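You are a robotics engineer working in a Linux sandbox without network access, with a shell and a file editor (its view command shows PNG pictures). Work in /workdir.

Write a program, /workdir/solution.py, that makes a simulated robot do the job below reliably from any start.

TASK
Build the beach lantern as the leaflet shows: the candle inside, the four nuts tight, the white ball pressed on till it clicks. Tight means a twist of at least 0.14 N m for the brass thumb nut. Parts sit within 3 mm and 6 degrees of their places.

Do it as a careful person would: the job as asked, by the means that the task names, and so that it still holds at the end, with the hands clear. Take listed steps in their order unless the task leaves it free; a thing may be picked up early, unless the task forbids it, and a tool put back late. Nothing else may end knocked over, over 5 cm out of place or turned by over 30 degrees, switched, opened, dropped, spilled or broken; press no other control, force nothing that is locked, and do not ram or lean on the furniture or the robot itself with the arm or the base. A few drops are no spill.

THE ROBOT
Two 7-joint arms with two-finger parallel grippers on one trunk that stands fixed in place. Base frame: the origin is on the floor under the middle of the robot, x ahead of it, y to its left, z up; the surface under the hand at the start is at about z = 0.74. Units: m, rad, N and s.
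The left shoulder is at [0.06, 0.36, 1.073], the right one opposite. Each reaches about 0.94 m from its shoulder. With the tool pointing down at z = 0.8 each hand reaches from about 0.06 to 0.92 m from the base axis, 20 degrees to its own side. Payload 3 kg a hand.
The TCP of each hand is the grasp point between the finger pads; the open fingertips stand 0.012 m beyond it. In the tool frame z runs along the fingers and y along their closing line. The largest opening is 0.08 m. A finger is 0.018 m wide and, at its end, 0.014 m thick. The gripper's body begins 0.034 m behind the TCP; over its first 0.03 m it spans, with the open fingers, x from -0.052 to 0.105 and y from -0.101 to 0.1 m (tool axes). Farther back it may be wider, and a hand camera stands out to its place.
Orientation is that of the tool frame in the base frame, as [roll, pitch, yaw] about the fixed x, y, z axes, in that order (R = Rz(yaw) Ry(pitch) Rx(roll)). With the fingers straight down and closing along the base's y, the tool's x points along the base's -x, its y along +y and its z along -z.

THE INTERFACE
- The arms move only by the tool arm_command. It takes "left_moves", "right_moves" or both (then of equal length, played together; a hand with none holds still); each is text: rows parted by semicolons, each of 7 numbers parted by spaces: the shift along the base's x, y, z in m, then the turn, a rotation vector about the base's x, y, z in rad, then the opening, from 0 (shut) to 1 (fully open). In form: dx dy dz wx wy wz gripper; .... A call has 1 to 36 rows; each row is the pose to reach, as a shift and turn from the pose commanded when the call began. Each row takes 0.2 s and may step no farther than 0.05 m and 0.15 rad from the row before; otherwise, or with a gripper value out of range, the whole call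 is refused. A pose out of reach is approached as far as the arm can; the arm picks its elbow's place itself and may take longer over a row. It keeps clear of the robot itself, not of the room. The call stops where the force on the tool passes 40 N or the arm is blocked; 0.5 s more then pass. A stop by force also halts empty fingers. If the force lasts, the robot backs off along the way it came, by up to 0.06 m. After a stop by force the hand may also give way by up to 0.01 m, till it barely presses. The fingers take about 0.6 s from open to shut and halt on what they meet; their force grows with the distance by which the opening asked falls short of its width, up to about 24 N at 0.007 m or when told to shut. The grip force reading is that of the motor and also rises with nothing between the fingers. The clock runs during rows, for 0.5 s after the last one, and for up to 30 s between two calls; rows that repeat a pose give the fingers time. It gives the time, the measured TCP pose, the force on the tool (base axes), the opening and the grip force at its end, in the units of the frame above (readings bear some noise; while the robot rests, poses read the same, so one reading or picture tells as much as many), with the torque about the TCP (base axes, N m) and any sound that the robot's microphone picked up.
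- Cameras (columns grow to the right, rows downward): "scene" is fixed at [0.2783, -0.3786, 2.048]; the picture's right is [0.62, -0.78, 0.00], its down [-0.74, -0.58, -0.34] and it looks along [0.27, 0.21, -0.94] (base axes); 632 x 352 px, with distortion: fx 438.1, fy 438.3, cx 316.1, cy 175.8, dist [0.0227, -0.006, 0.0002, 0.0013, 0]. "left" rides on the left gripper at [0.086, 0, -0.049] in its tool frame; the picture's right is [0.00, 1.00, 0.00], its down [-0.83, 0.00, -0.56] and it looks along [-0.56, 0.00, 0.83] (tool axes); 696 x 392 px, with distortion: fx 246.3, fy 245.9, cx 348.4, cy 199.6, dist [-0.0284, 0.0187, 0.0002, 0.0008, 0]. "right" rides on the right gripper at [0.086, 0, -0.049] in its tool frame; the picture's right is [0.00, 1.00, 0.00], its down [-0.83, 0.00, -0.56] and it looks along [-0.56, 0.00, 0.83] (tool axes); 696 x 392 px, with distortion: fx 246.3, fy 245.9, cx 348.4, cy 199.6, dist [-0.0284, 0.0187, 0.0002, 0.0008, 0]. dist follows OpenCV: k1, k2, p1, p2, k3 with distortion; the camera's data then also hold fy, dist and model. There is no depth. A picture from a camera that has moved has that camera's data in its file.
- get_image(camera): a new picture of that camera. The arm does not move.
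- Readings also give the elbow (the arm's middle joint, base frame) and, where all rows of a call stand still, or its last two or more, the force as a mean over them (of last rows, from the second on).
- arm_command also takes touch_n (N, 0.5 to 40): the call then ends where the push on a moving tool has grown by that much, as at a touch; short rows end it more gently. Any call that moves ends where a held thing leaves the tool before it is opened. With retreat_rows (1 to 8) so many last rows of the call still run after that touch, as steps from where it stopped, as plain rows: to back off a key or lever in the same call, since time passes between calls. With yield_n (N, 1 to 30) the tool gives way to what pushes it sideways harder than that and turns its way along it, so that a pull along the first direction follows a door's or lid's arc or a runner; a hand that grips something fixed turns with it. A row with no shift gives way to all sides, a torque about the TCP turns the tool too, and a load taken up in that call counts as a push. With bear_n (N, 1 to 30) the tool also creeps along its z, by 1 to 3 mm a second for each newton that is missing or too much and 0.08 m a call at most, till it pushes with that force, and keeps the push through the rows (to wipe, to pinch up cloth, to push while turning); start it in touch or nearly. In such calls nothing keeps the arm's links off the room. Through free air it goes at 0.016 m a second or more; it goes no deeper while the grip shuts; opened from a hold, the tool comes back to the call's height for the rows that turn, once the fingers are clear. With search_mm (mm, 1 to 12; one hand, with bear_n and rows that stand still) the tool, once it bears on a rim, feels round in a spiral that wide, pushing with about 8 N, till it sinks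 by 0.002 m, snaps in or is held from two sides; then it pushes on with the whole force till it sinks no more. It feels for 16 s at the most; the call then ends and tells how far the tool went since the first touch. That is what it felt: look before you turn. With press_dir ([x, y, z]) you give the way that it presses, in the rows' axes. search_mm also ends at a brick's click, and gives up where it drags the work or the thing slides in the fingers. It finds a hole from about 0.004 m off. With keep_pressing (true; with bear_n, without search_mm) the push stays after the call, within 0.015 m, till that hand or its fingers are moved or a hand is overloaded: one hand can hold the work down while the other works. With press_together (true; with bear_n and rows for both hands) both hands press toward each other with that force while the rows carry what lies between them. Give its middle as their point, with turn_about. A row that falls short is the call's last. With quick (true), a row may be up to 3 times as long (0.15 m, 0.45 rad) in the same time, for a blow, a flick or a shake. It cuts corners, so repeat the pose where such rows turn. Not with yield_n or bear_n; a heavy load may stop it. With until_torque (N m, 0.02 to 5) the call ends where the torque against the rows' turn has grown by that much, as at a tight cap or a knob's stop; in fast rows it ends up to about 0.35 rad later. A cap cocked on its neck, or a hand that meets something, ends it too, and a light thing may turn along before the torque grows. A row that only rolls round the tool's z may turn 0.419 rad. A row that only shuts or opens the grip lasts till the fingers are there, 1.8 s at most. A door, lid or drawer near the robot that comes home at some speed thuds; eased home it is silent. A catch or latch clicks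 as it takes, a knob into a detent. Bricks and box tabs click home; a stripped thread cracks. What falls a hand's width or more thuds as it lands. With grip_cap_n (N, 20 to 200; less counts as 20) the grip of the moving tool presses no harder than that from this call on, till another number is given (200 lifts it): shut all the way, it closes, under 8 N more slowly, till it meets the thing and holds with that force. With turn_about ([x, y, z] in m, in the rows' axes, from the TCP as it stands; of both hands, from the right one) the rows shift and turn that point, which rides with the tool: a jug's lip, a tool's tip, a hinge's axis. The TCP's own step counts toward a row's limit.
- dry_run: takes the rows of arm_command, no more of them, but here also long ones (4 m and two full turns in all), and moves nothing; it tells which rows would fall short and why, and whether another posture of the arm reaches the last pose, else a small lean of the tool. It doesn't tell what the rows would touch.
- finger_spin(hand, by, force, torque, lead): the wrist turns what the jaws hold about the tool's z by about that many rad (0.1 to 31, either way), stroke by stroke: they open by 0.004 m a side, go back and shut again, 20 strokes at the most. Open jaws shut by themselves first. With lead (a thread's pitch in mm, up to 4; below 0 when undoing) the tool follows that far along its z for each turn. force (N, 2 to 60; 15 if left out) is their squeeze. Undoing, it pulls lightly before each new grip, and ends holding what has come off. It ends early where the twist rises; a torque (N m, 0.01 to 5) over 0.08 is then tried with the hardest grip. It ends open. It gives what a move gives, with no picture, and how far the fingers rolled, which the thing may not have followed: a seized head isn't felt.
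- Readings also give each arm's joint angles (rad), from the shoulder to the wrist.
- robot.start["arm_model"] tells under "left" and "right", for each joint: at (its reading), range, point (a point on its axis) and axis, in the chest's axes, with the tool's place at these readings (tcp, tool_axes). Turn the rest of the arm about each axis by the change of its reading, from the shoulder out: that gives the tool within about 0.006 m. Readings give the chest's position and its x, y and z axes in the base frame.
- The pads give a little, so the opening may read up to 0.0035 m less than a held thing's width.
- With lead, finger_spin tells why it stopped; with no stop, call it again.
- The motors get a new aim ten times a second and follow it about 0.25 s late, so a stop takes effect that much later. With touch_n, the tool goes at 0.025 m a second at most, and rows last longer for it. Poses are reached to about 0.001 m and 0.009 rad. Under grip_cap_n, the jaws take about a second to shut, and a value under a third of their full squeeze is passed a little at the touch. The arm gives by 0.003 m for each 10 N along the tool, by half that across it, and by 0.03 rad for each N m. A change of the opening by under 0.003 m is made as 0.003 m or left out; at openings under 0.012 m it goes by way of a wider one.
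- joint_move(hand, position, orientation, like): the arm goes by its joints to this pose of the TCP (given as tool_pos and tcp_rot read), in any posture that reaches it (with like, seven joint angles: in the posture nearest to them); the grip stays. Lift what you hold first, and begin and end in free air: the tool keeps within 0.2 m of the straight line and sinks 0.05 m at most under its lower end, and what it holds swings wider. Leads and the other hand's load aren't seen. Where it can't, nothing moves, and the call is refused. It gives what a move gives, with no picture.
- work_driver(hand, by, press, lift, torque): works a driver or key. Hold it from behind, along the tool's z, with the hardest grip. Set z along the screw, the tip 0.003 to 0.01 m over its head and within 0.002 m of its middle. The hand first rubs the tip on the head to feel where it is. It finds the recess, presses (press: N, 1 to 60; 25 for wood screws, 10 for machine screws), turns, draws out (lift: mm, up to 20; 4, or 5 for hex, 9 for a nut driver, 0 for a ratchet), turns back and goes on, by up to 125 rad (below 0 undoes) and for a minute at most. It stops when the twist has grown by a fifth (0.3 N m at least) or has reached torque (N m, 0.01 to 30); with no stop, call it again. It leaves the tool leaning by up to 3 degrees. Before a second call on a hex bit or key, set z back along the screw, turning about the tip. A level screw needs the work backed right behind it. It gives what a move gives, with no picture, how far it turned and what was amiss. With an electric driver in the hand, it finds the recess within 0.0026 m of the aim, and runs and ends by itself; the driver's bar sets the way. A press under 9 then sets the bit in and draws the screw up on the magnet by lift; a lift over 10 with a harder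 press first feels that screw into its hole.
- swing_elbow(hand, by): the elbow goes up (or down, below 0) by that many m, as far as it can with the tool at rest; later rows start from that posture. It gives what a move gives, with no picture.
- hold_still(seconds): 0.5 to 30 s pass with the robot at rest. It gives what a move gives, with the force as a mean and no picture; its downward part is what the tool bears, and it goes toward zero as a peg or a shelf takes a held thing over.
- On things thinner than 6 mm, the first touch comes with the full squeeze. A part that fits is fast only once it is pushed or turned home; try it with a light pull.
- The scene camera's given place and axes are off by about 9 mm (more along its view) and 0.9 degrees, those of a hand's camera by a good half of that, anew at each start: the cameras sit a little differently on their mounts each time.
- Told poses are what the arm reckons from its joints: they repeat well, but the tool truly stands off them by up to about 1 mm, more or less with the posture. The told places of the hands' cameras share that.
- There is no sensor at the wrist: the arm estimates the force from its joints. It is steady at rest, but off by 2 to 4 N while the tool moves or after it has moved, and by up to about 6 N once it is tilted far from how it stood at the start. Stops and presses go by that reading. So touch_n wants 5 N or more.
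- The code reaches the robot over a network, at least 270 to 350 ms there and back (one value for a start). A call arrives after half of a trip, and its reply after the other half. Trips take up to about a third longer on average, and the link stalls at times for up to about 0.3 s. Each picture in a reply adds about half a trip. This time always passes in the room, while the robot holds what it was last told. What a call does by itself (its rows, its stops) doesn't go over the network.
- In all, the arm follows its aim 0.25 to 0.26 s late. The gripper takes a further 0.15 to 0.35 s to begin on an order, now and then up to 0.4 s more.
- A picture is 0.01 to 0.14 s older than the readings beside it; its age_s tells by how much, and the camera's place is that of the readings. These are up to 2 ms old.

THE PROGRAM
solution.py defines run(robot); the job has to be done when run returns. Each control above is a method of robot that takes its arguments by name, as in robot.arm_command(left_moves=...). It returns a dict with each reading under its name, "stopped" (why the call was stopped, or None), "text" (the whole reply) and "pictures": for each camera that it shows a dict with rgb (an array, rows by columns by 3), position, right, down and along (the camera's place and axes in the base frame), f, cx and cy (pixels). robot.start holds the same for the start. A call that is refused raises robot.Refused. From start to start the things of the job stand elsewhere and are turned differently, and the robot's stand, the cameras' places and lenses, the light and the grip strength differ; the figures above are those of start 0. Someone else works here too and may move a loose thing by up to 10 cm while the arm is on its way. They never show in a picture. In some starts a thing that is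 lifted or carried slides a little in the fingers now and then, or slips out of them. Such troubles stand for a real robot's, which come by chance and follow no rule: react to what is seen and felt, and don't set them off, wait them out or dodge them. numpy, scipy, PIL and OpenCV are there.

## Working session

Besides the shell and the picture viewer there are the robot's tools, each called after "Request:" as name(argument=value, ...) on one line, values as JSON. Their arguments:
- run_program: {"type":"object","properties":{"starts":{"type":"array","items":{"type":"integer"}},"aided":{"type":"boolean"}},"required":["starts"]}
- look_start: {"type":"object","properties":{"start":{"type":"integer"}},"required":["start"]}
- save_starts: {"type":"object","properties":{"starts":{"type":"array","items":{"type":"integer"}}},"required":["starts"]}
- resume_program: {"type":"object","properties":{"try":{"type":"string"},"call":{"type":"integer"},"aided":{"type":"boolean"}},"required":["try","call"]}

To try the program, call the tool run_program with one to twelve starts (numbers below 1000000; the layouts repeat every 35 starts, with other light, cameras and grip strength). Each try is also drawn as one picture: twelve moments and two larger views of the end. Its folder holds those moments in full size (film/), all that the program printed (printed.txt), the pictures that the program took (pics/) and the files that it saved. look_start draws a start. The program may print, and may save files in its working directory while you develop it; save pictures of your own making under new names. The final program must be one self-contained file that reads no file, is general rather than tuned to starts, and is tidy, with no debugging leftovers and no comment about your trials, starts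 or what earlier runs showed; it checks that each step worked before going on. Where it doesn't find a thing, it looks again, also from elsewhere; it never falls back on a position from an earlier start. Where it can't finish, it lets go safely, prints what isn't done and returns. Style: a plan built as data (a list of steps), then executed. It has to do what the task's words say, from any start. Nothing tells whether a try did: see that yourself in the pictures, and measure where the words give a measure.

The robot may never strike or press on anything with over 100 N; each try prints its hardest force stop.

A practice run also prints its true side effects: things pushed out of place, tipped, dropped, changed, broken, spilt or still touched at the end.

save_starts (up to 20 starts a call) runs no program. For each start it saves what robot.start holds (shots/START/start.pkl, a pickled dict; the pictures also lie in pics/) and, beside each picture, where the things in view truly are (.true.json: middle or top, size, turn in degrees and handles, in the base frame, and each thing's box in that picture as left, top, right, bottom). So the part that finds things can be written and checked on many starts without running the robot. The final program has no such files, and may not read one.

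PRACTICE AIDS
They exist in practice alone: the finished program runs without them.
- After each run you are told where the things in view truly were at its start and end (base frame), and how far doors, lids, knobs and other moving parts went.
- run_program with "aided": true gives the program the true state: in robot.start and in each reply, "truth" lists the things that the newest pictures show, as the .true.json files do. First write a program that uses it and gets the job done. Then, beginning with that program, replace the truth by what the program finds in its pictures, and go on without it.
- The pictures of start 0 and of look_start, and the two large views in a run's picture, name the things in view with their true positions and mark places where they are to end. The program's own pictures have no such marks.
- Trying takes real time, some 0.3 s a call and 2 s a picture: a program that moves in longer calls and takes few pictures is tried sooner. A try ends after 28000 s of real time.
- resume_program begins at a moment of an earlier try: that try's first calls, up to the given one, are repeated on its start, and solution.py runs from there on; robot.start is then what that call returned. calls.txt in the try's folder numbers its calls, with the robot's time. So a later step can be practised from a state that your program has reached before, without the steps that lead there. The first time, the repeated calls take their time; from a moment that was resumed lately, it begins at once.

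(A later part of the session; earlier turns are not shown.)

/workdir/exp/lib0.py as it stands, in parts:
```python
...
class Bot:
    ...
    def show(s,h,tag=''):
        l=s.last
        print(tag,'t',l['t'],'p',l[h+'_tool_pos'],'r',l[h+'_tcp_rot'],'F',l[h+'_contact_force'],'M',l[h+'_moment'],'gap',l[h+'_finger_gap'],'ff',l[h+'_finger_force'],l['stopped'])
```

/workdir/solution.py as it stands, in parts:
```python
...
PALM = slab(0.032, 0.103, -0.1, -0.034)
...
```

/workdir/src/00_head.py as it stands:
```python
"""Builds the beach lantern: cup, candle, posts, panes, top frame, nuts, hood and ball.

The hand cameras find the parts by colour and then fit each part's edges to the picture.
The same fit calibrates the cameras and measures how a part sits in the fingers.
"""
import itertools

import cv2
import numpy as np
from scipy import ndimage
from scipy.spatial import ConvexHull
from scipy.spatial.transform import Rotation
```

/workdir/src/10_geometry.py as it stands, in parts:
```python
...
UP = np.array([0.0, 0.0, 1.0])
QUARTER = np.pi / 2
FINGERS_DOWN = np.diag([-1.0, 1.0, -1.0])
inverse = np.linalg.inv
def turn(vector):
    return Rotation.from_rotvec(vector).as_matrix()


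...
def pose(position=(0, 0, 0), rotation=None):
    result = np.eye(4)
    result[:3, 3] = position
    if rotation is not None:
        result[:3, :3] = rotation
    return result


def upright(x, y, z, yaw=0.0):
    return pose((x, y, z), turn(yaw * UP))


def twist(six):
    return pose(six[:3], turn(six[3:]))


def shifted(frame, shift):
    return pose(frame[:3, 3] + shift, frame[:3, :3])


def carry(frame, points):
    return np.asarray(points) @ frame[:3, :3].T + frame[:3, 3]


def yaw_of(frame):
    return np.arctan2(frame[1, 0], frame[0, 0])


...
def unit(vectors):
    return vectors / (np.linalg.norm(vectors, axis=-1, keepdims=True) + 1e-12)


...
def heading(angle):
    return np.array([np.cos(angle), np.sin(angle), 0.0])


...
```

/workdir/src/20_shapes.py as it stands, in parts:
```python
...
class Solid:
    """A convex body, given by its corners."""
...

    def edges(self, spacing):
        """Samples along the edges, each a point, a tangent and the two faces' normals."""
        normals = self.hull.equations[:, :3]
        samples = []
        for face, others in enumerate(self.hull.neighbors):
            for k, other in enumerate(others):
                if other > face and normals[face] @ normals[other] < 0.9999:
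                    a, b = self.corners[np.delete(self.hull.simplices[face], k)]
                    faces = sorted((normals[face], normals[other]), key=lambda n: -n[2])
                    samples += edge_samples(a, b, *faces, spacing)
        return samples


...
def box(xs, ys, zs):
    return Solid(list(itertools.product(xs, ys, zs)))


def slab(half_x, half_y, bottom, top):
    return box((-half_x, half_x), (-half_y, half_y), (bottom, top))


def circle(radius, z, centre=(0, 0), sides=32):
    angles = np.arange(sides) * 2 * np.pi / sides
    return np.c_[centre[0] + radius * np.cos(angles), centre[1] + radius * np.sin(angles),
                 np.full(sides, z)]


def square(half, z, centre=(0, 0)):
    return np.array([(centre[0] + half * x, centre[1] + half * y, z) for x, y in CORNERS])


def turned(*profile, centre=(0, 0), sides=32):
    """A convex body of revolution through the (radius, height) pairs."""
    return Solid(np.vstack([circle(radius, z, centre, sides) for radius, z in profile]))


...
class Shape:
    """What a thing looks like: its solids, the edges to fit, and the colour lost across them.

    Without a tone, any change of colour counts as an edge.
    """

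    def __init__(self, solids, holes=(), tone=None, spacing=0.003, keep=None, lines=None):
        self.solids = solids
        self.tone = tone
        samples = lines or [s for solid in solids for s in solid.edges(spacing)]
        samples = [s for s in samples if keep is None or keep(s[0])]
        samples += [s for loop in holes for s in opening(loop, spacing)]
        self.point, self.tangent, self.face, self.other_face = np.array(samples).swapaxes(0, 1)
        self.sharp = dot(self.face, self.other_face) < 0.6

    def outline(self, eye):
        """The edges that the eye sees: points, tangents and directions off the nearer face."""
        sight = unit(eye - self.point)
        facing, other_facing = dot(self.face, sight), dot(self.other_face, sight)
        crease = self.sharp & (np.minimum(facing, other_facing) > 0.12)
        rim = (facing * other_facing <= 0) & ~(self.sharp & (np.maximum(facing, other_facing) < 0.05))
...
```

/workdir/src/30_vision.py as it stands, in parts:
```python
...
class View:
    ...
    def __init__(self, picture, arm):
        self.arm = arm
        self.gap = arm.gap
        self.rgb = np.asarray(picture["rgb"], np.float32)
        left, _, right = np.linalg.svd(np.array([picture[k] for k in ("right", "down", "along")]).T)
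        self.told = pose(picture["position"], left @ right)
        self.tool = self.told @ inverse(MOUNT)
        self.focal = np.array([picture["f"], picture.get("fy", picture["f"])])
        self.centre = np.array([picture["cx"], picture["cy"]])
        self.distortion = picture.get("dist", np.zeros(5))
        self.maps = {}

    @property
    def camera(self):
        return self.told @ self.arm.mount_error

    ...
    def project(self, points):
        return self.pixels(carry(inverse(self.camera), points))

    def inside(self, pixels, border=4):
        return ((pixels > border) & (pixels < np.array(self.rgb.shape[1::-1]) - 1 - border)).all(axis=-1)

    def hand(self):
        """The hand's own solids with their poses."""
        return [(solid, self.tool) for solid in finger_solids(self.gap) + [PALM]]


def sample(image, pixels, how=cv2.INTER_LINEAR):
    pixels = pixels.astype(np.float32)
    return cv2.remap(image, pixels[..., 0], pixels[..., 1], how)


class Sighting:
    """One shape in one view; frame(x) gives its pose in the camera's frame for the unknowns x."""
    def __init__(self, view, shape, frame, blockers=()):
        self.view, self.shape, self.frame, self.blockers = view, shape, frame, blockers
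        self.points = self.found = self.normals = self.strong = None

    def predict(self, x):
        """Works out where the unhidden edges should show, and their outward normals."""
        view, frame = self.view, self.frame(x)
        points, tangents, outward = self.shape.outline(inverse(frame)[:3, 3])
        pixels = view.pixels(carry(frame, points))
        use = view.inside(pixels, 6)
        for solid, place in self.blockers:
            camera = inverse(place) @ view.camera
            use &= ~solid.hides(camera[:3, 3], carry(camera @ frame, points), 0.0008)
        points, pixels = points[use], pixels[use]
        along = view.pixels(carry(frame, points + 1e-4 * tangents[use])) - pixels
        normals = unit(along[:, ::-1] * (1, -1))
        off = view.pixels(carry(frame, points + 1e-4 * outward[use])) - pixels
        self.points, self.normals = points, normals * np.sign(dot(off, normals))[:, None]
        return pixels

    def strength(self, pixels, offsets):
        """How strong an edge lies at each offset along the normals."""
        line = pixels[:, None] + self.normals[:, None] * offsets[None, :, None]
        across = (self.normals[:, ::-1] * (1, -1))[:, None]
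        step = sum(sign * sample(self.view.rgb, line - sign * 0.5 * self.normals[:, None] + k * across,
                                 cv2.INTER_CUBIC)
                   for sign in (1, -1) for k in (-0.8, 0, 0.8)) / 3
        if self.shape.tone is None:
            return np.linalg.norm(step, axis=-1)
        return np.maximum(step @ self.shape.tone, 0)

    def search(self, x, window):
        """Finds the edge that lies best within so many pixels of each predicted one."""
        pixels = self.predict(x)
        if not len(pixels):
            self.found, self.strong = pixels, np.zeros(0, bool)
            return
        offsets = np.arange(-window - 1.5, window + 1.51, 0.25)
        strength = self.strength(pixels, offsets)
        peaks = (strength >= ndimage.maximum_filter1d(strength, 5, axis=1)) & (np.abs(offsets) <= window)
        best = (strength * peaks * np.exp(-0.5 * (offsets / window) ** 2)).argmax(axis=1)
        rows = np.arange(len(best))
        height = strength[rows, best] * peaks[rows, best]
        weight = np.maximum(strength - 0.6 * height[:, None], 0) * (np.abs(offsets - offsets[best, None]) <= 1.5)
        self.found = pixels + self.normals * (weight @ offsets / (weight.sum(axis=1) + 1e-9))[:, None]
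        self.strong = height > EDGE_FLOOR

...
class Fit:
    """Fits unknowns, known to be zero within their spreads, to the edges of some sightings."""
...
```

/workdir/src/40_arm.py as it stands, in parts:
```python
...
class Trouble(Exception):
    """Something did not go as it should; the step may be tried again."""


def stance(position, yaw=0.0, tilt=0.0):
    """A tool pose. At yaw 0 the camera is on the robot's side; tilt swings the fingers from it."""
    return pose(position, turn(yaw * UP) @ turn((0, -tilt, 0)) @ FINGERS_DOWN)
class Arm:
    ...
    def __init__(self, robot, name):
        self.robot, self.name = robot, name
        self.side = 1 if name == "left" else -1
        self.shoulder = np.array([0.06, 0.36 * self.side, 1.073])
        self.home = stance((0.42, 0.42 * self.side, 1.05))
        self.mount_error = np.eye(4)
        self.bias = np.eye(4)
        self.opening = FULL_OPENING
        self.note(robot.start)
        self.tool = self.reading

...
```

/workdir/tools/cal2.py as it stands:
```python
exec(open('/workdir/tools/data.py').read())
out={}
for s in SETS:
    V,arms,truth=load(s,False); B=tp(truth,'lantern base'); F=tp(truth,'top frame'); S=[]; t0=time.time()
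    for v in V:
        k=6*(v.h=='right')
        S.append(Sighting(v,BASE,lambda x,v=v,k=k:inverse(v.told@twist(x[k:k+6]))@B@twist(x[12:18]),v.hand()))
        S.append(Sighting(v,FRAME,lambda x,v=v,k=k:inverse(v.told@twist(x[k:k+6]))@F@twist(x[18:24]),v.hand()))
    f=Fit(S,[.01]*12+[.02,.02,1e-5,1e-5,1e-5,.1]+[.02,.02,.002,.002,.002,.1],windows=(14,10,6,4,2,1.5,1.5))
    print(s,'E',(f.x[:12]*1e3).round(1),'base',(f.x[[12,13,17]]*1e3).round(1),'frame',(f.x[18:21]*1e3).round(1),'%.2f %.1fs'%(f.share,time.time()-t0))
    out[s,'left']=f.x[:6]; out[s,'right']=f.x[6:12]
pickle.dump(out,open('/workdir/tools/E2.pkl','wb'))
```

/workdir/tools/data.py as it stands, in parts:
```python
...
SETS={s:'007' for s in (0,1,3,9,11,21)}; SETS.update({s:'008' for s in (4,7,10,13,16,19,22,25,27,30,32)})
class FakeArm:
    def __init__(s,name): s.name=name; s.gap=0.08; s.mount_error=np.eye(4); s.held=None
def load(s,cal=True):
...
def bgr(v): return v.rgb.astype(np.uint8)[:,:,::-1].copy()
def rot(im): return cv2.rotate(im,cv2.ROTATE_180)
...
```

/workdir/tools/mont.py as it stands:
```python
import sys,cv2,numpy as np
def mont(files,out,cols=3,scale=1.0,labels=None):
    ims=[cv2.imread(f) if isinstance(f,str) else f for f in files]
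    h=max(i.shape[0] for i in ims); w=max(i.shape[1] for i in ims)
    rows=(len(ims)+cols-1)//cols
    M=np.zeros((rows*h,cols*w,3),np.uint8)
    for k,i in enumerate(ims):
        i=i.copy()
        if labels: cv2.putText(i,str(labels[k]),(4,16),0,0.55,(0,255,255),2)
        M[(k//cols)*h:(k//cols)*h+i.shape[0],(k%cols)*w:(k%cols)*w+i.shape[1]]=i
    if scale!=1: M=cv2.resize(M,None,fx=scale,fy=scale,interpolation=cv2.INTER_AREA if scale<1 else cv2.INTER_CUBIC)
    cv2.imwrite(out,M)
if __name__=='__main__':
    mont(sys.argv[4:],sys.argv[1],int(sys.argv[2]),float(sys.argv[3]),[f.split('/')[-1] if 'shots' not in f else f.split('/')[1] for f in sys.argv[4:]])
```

View /workdir/view/a.png

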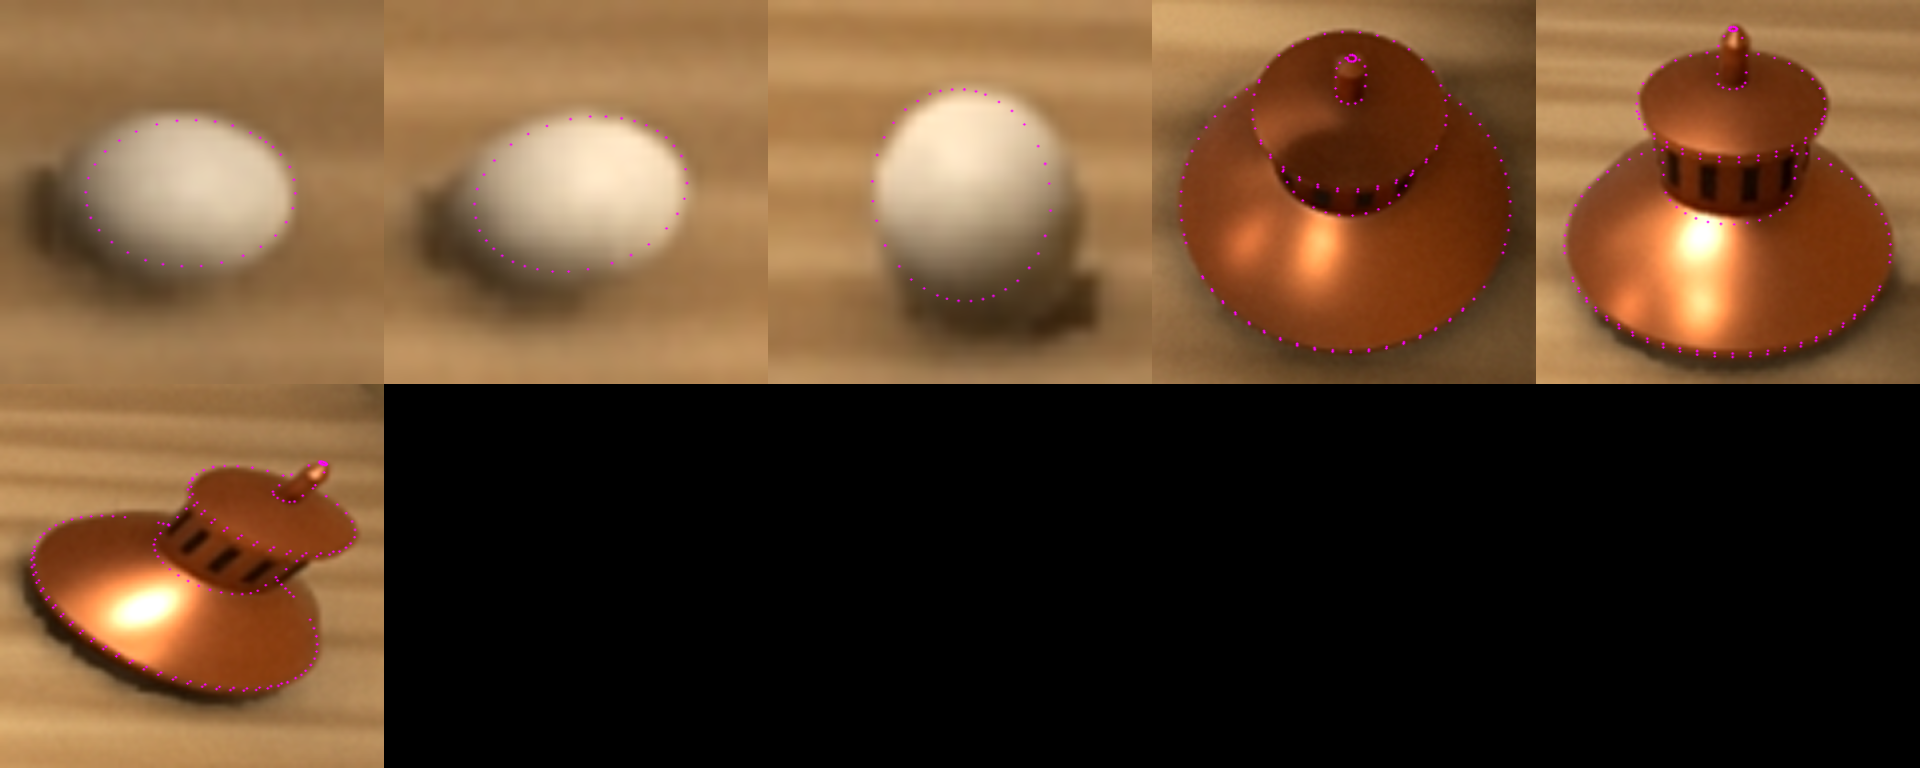

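```bash
cd /workdir; python - <<'E'
import re
s=open('src/00_head.py').read()
s=s.replace("import itertools\n","import itertools\nfrom dataclasses import dataclass\nfrom functools import cached_property\n")
open('src/00_head.py','w').write(s)

s=open('src/20_shapes.py').read()
s=s.replace('''    def edges(self, spacing):''','''    @cached_property
    def wire(self):
        """Points along the edges, for clearance checks."""
        return np.array([sample[0] for sample in self.edges(0.005)] + list(self.corners))

    def edges(self, spacing):''')
s=s.replace('''    """What a thing looks like: its solids, the edges to fit, and the colour lost across them.

    Without a tone, any change of colour counts as an edge.
    """

    def __init__(self, solids, holes=(), tone=None, spacing=0.003, keep=None, lines=None):
        self.solids = solids
        self.tone = tone
        samples = lines or [s for solid in solids for s in solid.edges(spacing)]
''','''    """What a thing looks like: its solids, the edges to fit, and the colour lost across them.

    Without a tone, any change of colour counts as an edge.
    """

    def __init__(self, solids, holes=(), tone=None, spacing=0.003, keep=None):
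        self.solids = solids
        self.tone = tone
        self.wire = np.vstack([solid.wire for solid in solids])
        self.height = self.wire[:, 2].max()
        samples = [s for solid in solids for s in solid.edges(spacing)]
''')
open('src/20_shapes.py','w').write(s)

s=open('src/30_vision.py').read()
s=s.replace('''        self.rgb = np.asarray(picture["rgb"], np.float32)
''','''        self.rgb = np.asarray(picture["rgb"], np.float32)
        self.light = (self.rgb / 255) ** 2.2
''').replace('''        self.maps = {}
''','')
s=s.replace('''    def hand(self):
        """The hand's own solids with their poses."""
        return [(solid, self.tool) for solid in finger_solids(self.gap) + [PALM]]
''','''    @cached_property
    def fingers(self):
        return [(solid, self.tool) for solid in finger_solids(self.gap, 0.003)]

    @cached_property
    def wood(self):
        """The colour of the table, in linear light and of unit length."""
        pixels = self.project(grid(TABLE, (0.4, 0.84), (-0.5, 0.33), 0.01))
        colours = unit(sample(self.light, pixels)[self.inside(pixels)])
        return unit(np.median(np.vstack([colours] + [self.arm.wood] * 150), axis=0))

    @cached_property
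    def tints(self):
        """For each named colour, how surely each pixel has it."""
        log = np.log(cv2.GaussianBlur(self.light, (0, 0), 0.7) / self.wood + 0.003) / 2.2
        red, yellow = log[..., 0] - log[..., 1], log[..., 1] - log[..., 2]
        tints = {"blue": ramp(-yellow, 0.4, 0.6),
                 "green": ramp(-red, 0.15, 0.35) * ramp(yellow - red, 0.05, 0.2) * ramp(yellow, -0.5, -0.35),
                 "pale": ramp(-red - yellow, 0.08, 0.25) * ramp(red, -0.4, -0.3),
                 "brass": ramp(yellow, 0.15, 0.5) * ramp(-red, -0.4, -0.3),
                 "copper": ramp(red, 0.15, 0.35)}
        return {name: tint.astype(np.float32) for name, tint in tints.items()}

    def clear_of(self, bodies):
        """A mask that is zero where the bodies show."""
        mask = np.ones(self.rgb.shape[:2], np.float32)
        for solid, place in bodies:
            points = carry(inverse(self.camera) @ place, solid.wire)
            pixels = self.pixels(points)
            pixels = pixels[pixels[:, 0] > -1e3]
            if len(pixels):
                cv2.fillConvexPoly(mask, cv2.convexHull(pixels.round().astype(np.int32)), 0)
        return cv2.erode(mask, np.ones((5, 5)))


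def ramp(values, low, high):
    return np.clip((values - low) / (high - low), 0, 1)


def grid(z, xs, ys, cell):
    return np.stack(np.meshgrid(np.arange(*xs, cell), np.arange(*ys, cell), [z], indexing="ij"), axis=-1)[:, :, 0]
''')
a=s.index('        step = sum(sign * sample'); b=s.index('    def search(')
s=s[:a]+'''        inner, outer = (sum(sample(self.view.light, line + side * self.normals[:, None] + k * across,
                                   cv2.INTER_CUBIC) for k in (-0.8, 0, 0.8)) / 3 for side in (-0.5, 0.5))
        brightness = np.linalg.norm(inner, axis=-1).mean(axis=1) + 0.01
        step = (inner - outer) / brightness[:, None, None]
        if self.shape.tone is not None:
            return np.maximum(step @ self.shape.tone, 0)
        # Grain and shadows only change how much of the wood's colour there is, so that counts less.
        wood = self.view.wood
        return np.linalg.norm(step - 0.8 * (step @ wood)[..., None] * wood, axis=-1)

'''+s[b:]
s=s.replace('''        self.points = self.found''','''        self.points = self.found''')
s=s.replace("for solid, place in self.blockers:","for solid, place in self.view.fingers + list(self.blockers):")
open('src/30_vision.py','w').write(s)
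E
cat > src/25_parts.py <<'E'


# ---------------------------------------------------------------------------------------------
# The hand and the parts (a part's frame has its origin in the middle of its underside)
# ---------------------------------------------------------------------------------------------

TABLE = 0.74
FULL_OPENING = 0.08
CORNERS = ((1, 1), (-1, 1), (-1, -1), (1, -1))
EDGE_FLOOR = 0.02

MOUNT = pose((0.086, 0, -0.048), turn((0, -0.5978, 0)) @ turn(QUARTER * UP))
HAND = [slab(0.032, 0.103, -0.1, -0.034),
        box((-0.052, 0), (-0.018, 0.018), (-0.1, -0.034)),
        box((0, 0.108), (-0.018, 0.018), (-0.1, -0.032)),
        turned((0.045, -0.1), (0.06, -0.14), (0.06, -0.3), sides=8)]


def finger_solids(gap, margin=0.0):
    profile = ((-margin, 0.012), (0.014, 0.012), (0.026, -0.034), (0.006, -0.034), (-margin, -0.012))
    return [Solid([(x * (0.009 + margin), side * (gap / 2 + y), z) for x in (-1, 1) for y, z in profile])
            for side in (1, -1)]


def stance(position, yaw=0.0, tilt=0.0):
    """A tool pose. At yaw 0 the camera is on the robot's side; tilt swings the fingers from it."""
    return pose(position, turn(yaw * UP) @ turn((0, -tilt, 0)) @ FINGERS_DOWN)


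@dataclass(eq=False)
class Kind:
    """A kind of part: how it looks, how it is searched for and how it is held."""

    name: str
    shape: Shape
    tint: str                   # its colour
    marks: list                 # the outline, and any holes, that it shows from all sides
    turns: int = 0              # how many ways round it looks alike; 0 if it is round
    rest: float = 0.0           # how high above the table it stands at first
    count: int = 1
    width: float = 0.0          # between the pads
    spare: float = 0.008        # room left at each pad when the fingers go round it
    grips: list = ()            # tool poses in its frame


RODS = [(0.047 * x, 0.047 * y) for x, y in CORNERS]
BLUE = np.array([-0.2, 0, 1.0])
BASE_TOP, ROD_TOP = 0.02, 0.137


def straight_rim(top):
    """Keeps a plate's upper edges, less the rounded corners; shadows blur the lower ones."""
    return lambda p: abs(p[2] - top) < 1e-6 and min(abs(p[:2])) < 0.056 < max(abs(p[:2]))


def round_grips(height, tilts=(0,)):
    return [stance((0, 0, height), yaw, tilt) for yaw in np.arange(24) * np.pi / 12 for tilt in tilts]


ANY_TILT = (0, 0.15, 0.3, -0.15, -0.3, -0.45, -0.6)

BASE = Kind(
    "base",
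    Shape([slab(0.063, 0.063, 0, BASE_TOP)]
          + [turned((0.0028, BASE_TOP), (0.0028, ROD_TOP), centre=rod, sides=6) for rod in RODS],
          [circle(0.0243, BASE_TOP)], BLUE, 0.004, straight_rim(BASE_TOP)),
    "blue", [square(0.063, BASE_TOP)], turns=4, width=0.005, spare=0.012,
    grips=[stance((*rod, 0.113), np.arctan2(rod[1], rod[0]) + side * QUARTER) for rod in RODS for side in (1, -1)])
CUP = Kind(
    "cup", Shape([turned((0.0226, 0), (0.0226, 0.0176))]),
    "brass", [circle(0.022, 0.012)], width=0.046, grips=round_grips(0.017, ANY_TILT))
CANDLE = Kind(
    "candle", Shape([turned((0.0198, 0), (0.0198, 0.0505), (0.0185, 0.052))]),
    "pale", [circle(0.0195, 0.052)], width=0.04, grips=round_grips(0.042, ANY_TILT))
POST = Kind(
    "post", Shape([slab(0.009, 0.009, 0, 0.104)], [circle(0.0032, 0.104, sides=10)]),
    "pale", [circle(0.01, 0.104)], turns=4, rest=0.01, count=4, width=0.018, spare=0.006,
    grips=[stance((0, 0, 0.097), k * QUARTER) for k in range(4)])
PANE = Kind(
    "pane", Shape([slab(0.041, 0.0015, 0, 0.099)]),
    "green", [square(1, 0.096) * (0.041, 0.0015, 1)], turns=2, rest=0.006, count=4, width=0.003,
    grips=[stance((x, 0, 0.094), yaw, tilt) for x in (0, -0.022, 0.022) for yaw in (0, np.pi)
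           for tilt in (0, 0.1, 0.2, -0.1, -0.2)])
FRAME = Kind(
    "top frame",
    Shape([slab(0.063, 0.063, 0, 0.01)], [circle(0.03, 0.01)] + [circle(0.0032, 0.01, rod, 8) for rod in RODS],
          BLUE, 0.004, straight_rim(0.01)),
    "blue", [square(0.063, 0.01), circle(0.03, 0.01)], turns=4, width=0.034, spare=0.006,
    grips=[stance(0.046 * heading(k * QUARTER) + 0.0135 * UP, (k + side) * QUARTER)
           for k in range(4) for side in (1, -1)])
NUT = Kind(
    "nut", Shape([turned((0.009, 0), (0.009, 0.011), (0.008, 0.012), sides=20)], [circle(0.0025, 0.012, sides=10)]),
    "brass", [circle(0.009, 0.009)], count=4, width=0.018, spare=0.006, grips=round_grips(0.0138, ANY_TILT))
HOOD = Kind(
    "hood",
    Shape([turned((0.038, 0.007), (0.038, 0.008), (0.0145, 0.0235)), turned((0.0145, 0.0235), (0.0145, 0.0405)),
           turned((0.019, 0.0405), (0.019, 0.0415), (0.003, 0.0456)),
           turned((0.0027, 0.0456), (0.0027, 0.0525), (0.0008, 0.056), sides=12)]),
    "copper", [circle(0.038, 0.012)], width=0.038, grips=round_grips(0.041, ANY_TILT))
BALL = Kind(
    "ball",
    Shape([turned(*[(0.011 * np.cos(a), 0.0105 + 0.011 * np.sin(a)) for a in np.linspace(-1.2, 1.4, 10)], sides=20)]),
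    "pale", [circle(0.011, 0.011)], width=0.022, spare=0.006, grips=round_grips(0.014, ANY_TILT))
LEAFLET = Kind(
    "leaflet",
    Shape([Solid([(x, y, z) for y in (-0.2, 0.2) for x, z in ((0, 0), (0.15, 0.295), (0.2, 0))])], spacing=0.01,
          keep=lambda p: p[0] < 0.14 and p[2] > 1.9 * p[0] - 0.001),
    "pale", [square(1, 0) * (0.02, 0.2, 1) + (0.02, 0, 0)], turns=1)
E
cat > src/35_search.py <<'E'


# ---------------------------------------------------------------------------------------------
# Searching the table
# ---------------------------------------------------------------------------------------------

CELL = 0.002


def from_above(views, images, masks, points):
    """The mean, over the views, of what their images show at the points; near views count more."""
    total = weights = 0
    for view, image, mask in zip(views, images, masks):
        pixels = view.project(points)
        weight = sample(mask, pixels) * 0.1 / ((points - view.camera[:3, 3]) ** 2).sum(axis=-1)
        total, weights = total + weight * sample(image, pixels), weights + weight
    return total / (weights + 0.05)


def stencil(kind, yaw):
    """A filter that takes the mean round a kind's outline from the mean within it."""
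    reach = int(np.abs(kind.marks[0][:, :2]).max() * 1.42 / CELL) + 7
    inner = np.zeros((2 * reach + 1, 2 * reach + 1), np.uint8)
    for k, loop in enumerate(kind.marks):
        cells = carry(upright(0, 0, 0, yaw), loop)[:, 1::-1] / CELL + reach
        cv2.fillPoly(inner, [(cells * 16).round().astype(np.int32)], int(k == 0), shift=4)
    away = ndimage.distance_transform_edt(inner == 0)
    outer = (away > 1.2) & (away < 5.2)
    return (inner / inner.sum() - outer / outer.sum()).astype(np.float32)


def candidates(views, kind, bounds, bodies=(), yaws=None):
    """Scores and poses of the places that have a kind's colour in its outline, best first."""
    points = grid(TABLE + kind.rest + kind.marks[0][0, 2], *bounds, CELL)
    masks = [view.clear_of(view.fingers + list(bodies)) for view in views]
    tint = from_above(views, [view.tints[kind.tint] for view in views], masks, points).astype(np.float32)
    if yaws is None:
        yaws = np.arange(0, 2 * np.pi / kind.turns, 0.06) if kind.turns else [0.0]
    scores = np.array([cv2.filter2D(tint, -1, stencil(kind, yaw), borderType=cv2.BORDER_REPLICATE) for yaw in yaws])
    best = scores.max(axis=0)
    peaks = np.argwhere((best == ndimage.maximum_filter(best, 9)) & (best > 0.05))
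    found = [(best[i, j], upright(*points[i, j, :2], TABLE + kind.rest, yaws[scores[:, i, j].argmax()]))
             for i, j in peaks]
    return sorted(found, key=lambda pair: -pair[0])


def refine(views, kind, place, spreads, windows=(5, 3, 2, 1.5), bodies=()):
    """Fits a part's pose to the views; the spreads go along and about its own axes."""
    sightings = [Sighting(view, kind.shape, lambda x, into=inverse(view.camera) @ place: into @ twist(x), bodies)
                 for view in views]
    fit = Fit(sightings, spreads, windows)
    return place @ twist(fit.x), fit


def table_edges(views):
    """The table's near and far x and its right and left y: the strongest long lines on it."""
    points = grid(TABLE, (0.2, 1.22), (-0.72, 0.54), CELL)
    masks = [view.clear_of(view.fingers) for view in views]
    seen = from_above(views, masks, masks, points)
    colour = np.dstack([np.log(from_above(views, [view.light[..., k] for view in views], masks, points)
                               / (seen + 1e-3) + 0.01) for k in range(3)])
    colour[seen < 0.6] = np.nan
    return points, colour
E
sed -i '/^def stance/,/^$/d' src/40_arm.py; python - <<'E'
s=open('/workdir/src/40_arm.py').read()
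s=s.replace('''be tried again."""



''','''be tried again."""


''').replace("        self.mount_error = np.eye(4)\n","        self.mount_error = np.eye(4)\n        self.wood = unit(np.array([1.0, 0.62, 0.27]))\n").replace("0.42, 0.42 * self.side","0.38, 0.38 * self.side")
open('/workdir/src/40_arm.py','w').write(s)
s=open('/workdir/tools/data.py').read()
s=s.replace("s.held=None","s.held=None; s.wood=unit(np.array([1.0,0.62,0.27]))")
open('/workdir/tools/data.py','w').write(s)
s=open('/workdir/tools/cal2.py').read()
s=s.replace("v,BASE,","v,BASE.shape,").replace("v,FRAME,","v,FRAME.shape,").replace(",v.hand()","")
open('/workdir/tools/cal2.py','w').write(s)
E
python tools/cal2.py | cut -c1-150 | awk '{print $1, $(NF-1), $NF}' | tr '\n' ';'
cat > tools/edges.py <<'E'
exec(open('/workdir/tools/data.py').read())
import warnings; warnings.simplefilter('ignore')
for s in SETS:
    V,arms,truth=load(s); P,C=table_edges(V); out=[]
    for axis,lo,hi,(a,b) in ((0,.22,.42,(-.45,.3)),(0,1.0,1.2,(-.52,.36)),(1,-.7,-.45,(.4,1.0)),(1,.28,.52,(.4,1.0))):
        c=C if axis==0 else C.swapaxes(0,1); p=P[:,0,0] if axis==0 else P[0,:,1]; q=P[0,:,1] if axis==0 else P[:,0,0]
        c=c[:,(q>a)&(q<b)]
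        d=np.nan_to_num(c[4:]-c[:-4]).mean(1); e=np.linalg.norm(d,axis=-1); pp=p[2:-2]; m=(pp>lo)&(pp<hi)
        k=e[m].argmax(); second=e[m][np.abs(pp[m]-pp[m][k])>0.02].max()
        out.append('%.3f(%.2f/%.2f)'%(pp[m][k],e[m][k],second))
    L=candidates(V,LEAFLET,((0.6,1.1),(-0.45,0.35)),yaws=np.arange(-.15,.151,.03))
    pl,f=refine(V,LEAFLET,L[0][1],[.02,.03,1e-5,1e-5,.1,.05],(12,8,5,3,2,1.5))
    print(s,*out,'leaf %.2f'%L[0][0],L[0][1][:2,3],pl[:2,3],f.x[4:],'%.2f'%f.share)
E
python tools/edges.py
```

```text
0 0.88 1.2s;1 0.87 1.2s;3 0.91 1.1s;9 0.89 1.2s;11 0.92 1.3s;21 0.87 1.2s;4 0.87 1.3s;7 0.90 1.2s;10 0.88 1.2s;13 0.93 1.3s;16 0.91 1.3s;19 0.88 1.2s;22 0.88 1.3s;25 0.89 1.1s;27 0.94 1.3s;30 0.91 1.3s;32 0.91 1.2s;0 0.248(1.97/0.26) 1.080(0.16/0.11) -0.590(0.52/0.28) 0.398(1.67/0.20) leaf 0.43 [ 0.846 -0.14 ] [ 0.846 -0.141] [0.093 0.009] 0.41
1 0.302(1.94/0.95) 1.044(0.14/0.14) -0.640(0.52/0.25) 0.348(2.11/0.16) leaf 0.43 [ 0.896 -0.18 ] [ 0.898 -0.158] [ 0.048 -0.021] 0.57
3 0.300(2.69/1.23) 1.046(0.25/0.15) -0.540(0.63/0.24) 0.448(1.44/0.14) leaf 0.42 [ 0.894 -0.082] [ 0.897 -0.076] [0.135 0.017] 0.44
9 0.350(2.55/0.80) 1.156(0.14/0.10) -0.542(0.64/0.24) 0.448(1.40/0.11) leaf 0.43 [ 0.936 -0.048] [ 0.937 -0.032] [ 0.01  -0.006] 0.58
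11 0.248(2.57/0.19) 1.040(0.12/0.11) -0.540(0.63/0.26) 0.450(1.66/0.13) leaf 0.45 [ 0.844 -0.084] [ 0.847 -0.082] [-0.004  0.   ] 0.42
21 0.248(2.22/0.20) 1.098(0.17/0.10) -0.540(0.66/0.26) 0.448(1.80/0.21) leaf 0.44 [ 0.844 -0.074] [ 0.846 -0.058] [ 0.039 -0.009] 0.50
4 0.300(1.73/0.79) 1.138(0.17/0.15) -0.540(0.65/0.28) 0.448(1.63/0.11) leaf 0.45 [ 0.896 -0.084] [ 0.897 -0.081] [0.164 0.005] 0.49
7 0.300(3.03/0.41) 1.010(0.17/0.13) -0.540(0.69/0.26) 0.450(1.55/0.06) leaf 0.41 [ 0.892 -0.038] [ 0.894 -0.031] [ 0.046 -0.022] 0.52
10 0.248(2.18/0.22) 1.196(0.14/0.11) -0.540(0.57/0.25) 0.450(1.48/0.16) leaf 0.44 [ 0.844 -0.082] [ 0.849 -0.079] [-0.01   0.001] 0.53
13 0.298(1.63/0.61) 1.000(0.14/0.12) -0.540(0.69/0.27) 0.448(1.62/0.11) leaf 0.43 [ 0.886 -0.062] [ 0.886 -0.06 ] [0.008 0.005] 0.53
16 0.348(2.66/0.79) 1.102(0.12/0.09) -0.540(0.63/0.30) 0.448(1.43/0.09) leaf 0.45 [ 0.938 -0.066] [ 0.941 -0.048] [0.103 0.003] 0.49
19 0.300(2.38/0.80) 1.026(0.17/0.10) -0.540(0.65/0.26) 0.448(1.51/0.08) leaf 0.42 [ 0.88  -0.068] [ 0.882 -0.059] [ 0.094 -0.004] 0.51
22 0.302(1.91/0.66) 1.004(0.10/0.10) -0.540(0.69/0.32) 0.448(1.68/0.16) leaf 0.44 [ 0.892 -0.11 ] [ 0.893 -0.108] [ 0.119 -0.009] 0.40
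25 0.250(2.15/0.20) 1.090(0.11/0.10) -0.538(0.57/0.32) 0.452(1.70/0.21) leaf 0.43 [ 0.846 -0.084] [ 0.847 -0.082] [-0.018 -0.004] 0.41
27 0.300(1.56/0.47) 1.110(0.10/0.09) -0.540(0.70/0.26) 0.448(1.38/0.23) leaf 0.41 [ 0.882 -0.092] [ 0.884 -0.078] [ 0.106 -0.011] 0.44
30 0.300(2.27/0.73) 1.004(0.15/0.09) -0.540(0.64/0.31) 0.448(1.46/0.15) leaf 0.44 [ 0.886 -0.078] [ 0.887 -0.061] [0.048 0.006] 0.51
32 0.348(2.48/0.77) 1.076(0.11/0.08) -0.590(0.52/0.29) 0.398(1.63/0.15) leaf 0.46 [ 0.944 -0.126] [ 0.947 -0.107] [ 0.013 -0.013] 0.57
```

```bash
cd /workdir; cat > tools/leaf.py <<'E'
exec(open('/workdir/tools/data.py').read())
ims=[]
for s,ks in ((13,(2,5)),(10,(2,5))):
    V,arms,truth=load(s)
    L=candidates(V,LEAFLET,((0.6,1.1),(-0.45,0.35)),yaws=np.arange(-.15,.151,.03))
    pl,f=refine(V,LEAFLET,L[0][1],[.02,.03,1e-5,1e-5,.1,.05],(12,8,5,3,2,1.5))
    for k in ks:
        v=V[k]; im=bgr(v); sg=Sighting(v,LEAFLET.shape,lambda x:inverse(v.camera)@pl)
        for p in sg.predict(None): cv2.circle(im,tuple(p.round().astype(int)),1,(255,0,255),-1)
        ims.append(rot(im))
mont(ims,'/workdir/view/a.png',2,1)
E
python tools/leaf.py
```

```text
(no output)
```

View /workdir/view/a.png

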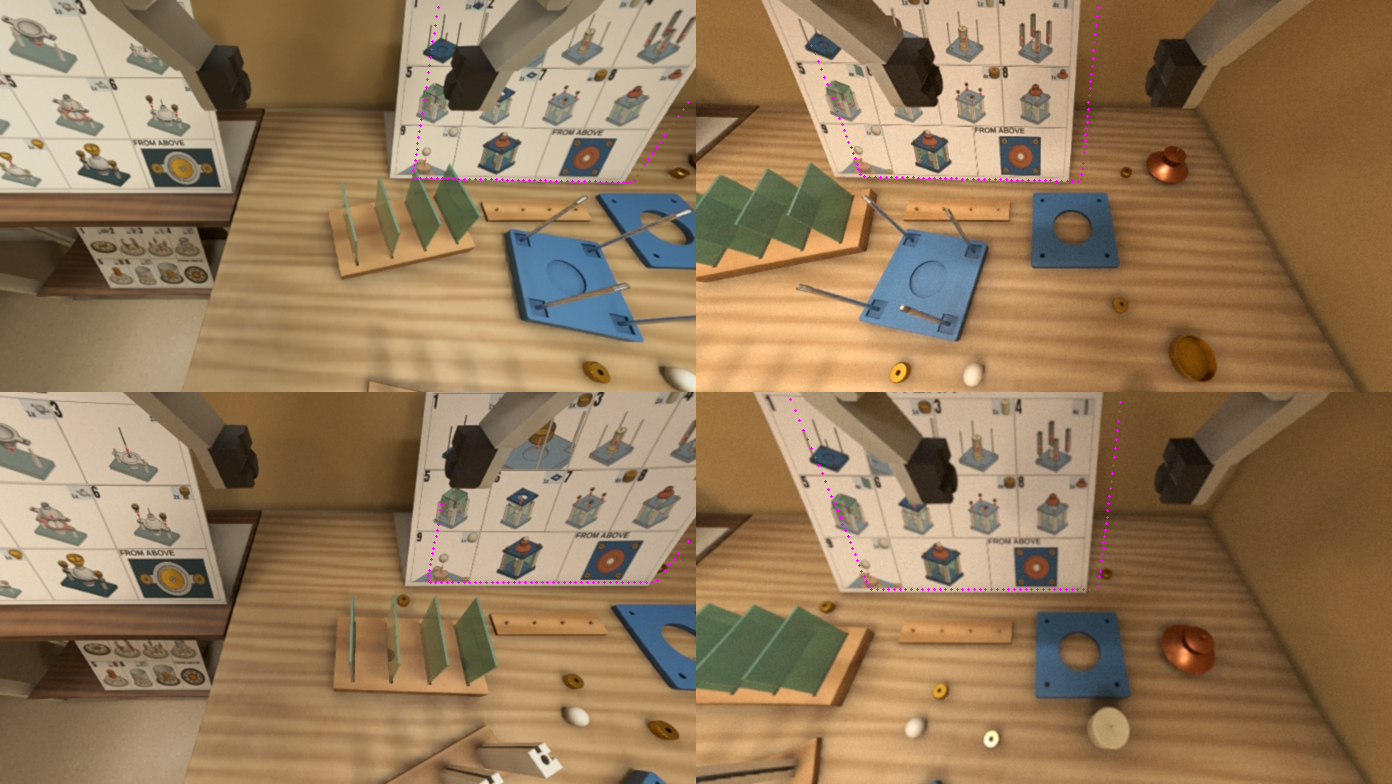

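```bash
cd /workdir; cat > tools/leaf.py <<'E'
exec(open('/workdir/tools/data.py').read())
import dataclasses
def mk(w,l): return dataclasses.replace(LEAFLET,shape=Shape([Solid([(x, y, z) for y in (-w, w) for x, z in ((0, 0), (0.3*np.tan(l), 0.3), (0.2, 0))])], spacing=0.01,tone=np.array([-0.2,0,1]),
          keep=lambda p: p[2]<0.28 and abs(p[0]-p[2]*np.tan(l))<1e-4))
for s in (13,10,0,32,22):
    V,arms,truth=load(s); V=V[:8]
    L=candidates(V,LEAFLET,((0.6,1.1),(-0.45,0.35)),yaws=np.arange(-.15,.151,.03)); out=[]
    for w in (0.205,0.21,0.215):
        K=mk(w,0.45)
        pl,f=max((refine(V,K,shifted(L[0][1],[0,d,0]),[.02,.03,1e-5,1e-5,.1,.05],(12,8,5,3,2,1.5)) for d in (0,0.03)),key=lambda r:r[1].share)
        out.append('%.3f: %s %s %.2f'%(w,pl[:2,3],f.x[4:]+[0.45,yaw_of(L[0][1])],f.share))
    print(s,*out)
E
python tools/leaf.py
```

```text
13 0.205: [ 0.886 -0.031] [ 0.454 -0.026] 0.68 0.210: [ 0.886 -0.026] [ 0.477 -0.026] 0.74 0.215: [ 0.886 -0.025] [ 0.521 -0.025] 0.58
10 0.205: [ 0.844 -0.052] [0.486 0.   ] 0.62 0.210: [ 0.843 -0.047] [0.489 0.   ] 0.66 0.215: [ 0.844 -0.046] [ 0.524 -0.   ] 0.49
0 0.205: [ 0.844 -0.093] [ 0.465 -0.002] 0.66 0.210: [ 0.844 -0.098] [ 0.489 -0.001] 0.74 0.215: [ 0.845 -0.098] [ 0.524 -0.001] 0.55
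32 0.205: [ 0.945 -0.103] [ 0.48  -0.001] 0.76 0.210: [ 0.945 -0.098] [ 0.481 -0.001] 0.79 0.215: [ 0.945 -0.102] [ 0.484 -0.   ] 0.62
22 0.205: [ 0.891 -0.076] [ 0.483 -0.012] 0.68 0.210: [ 0.891 -0.071] [ 0.483 -0.012] 0.74 0.215: [ 0.892 -0.067] [ 0.488 -0.012] 0.56
```

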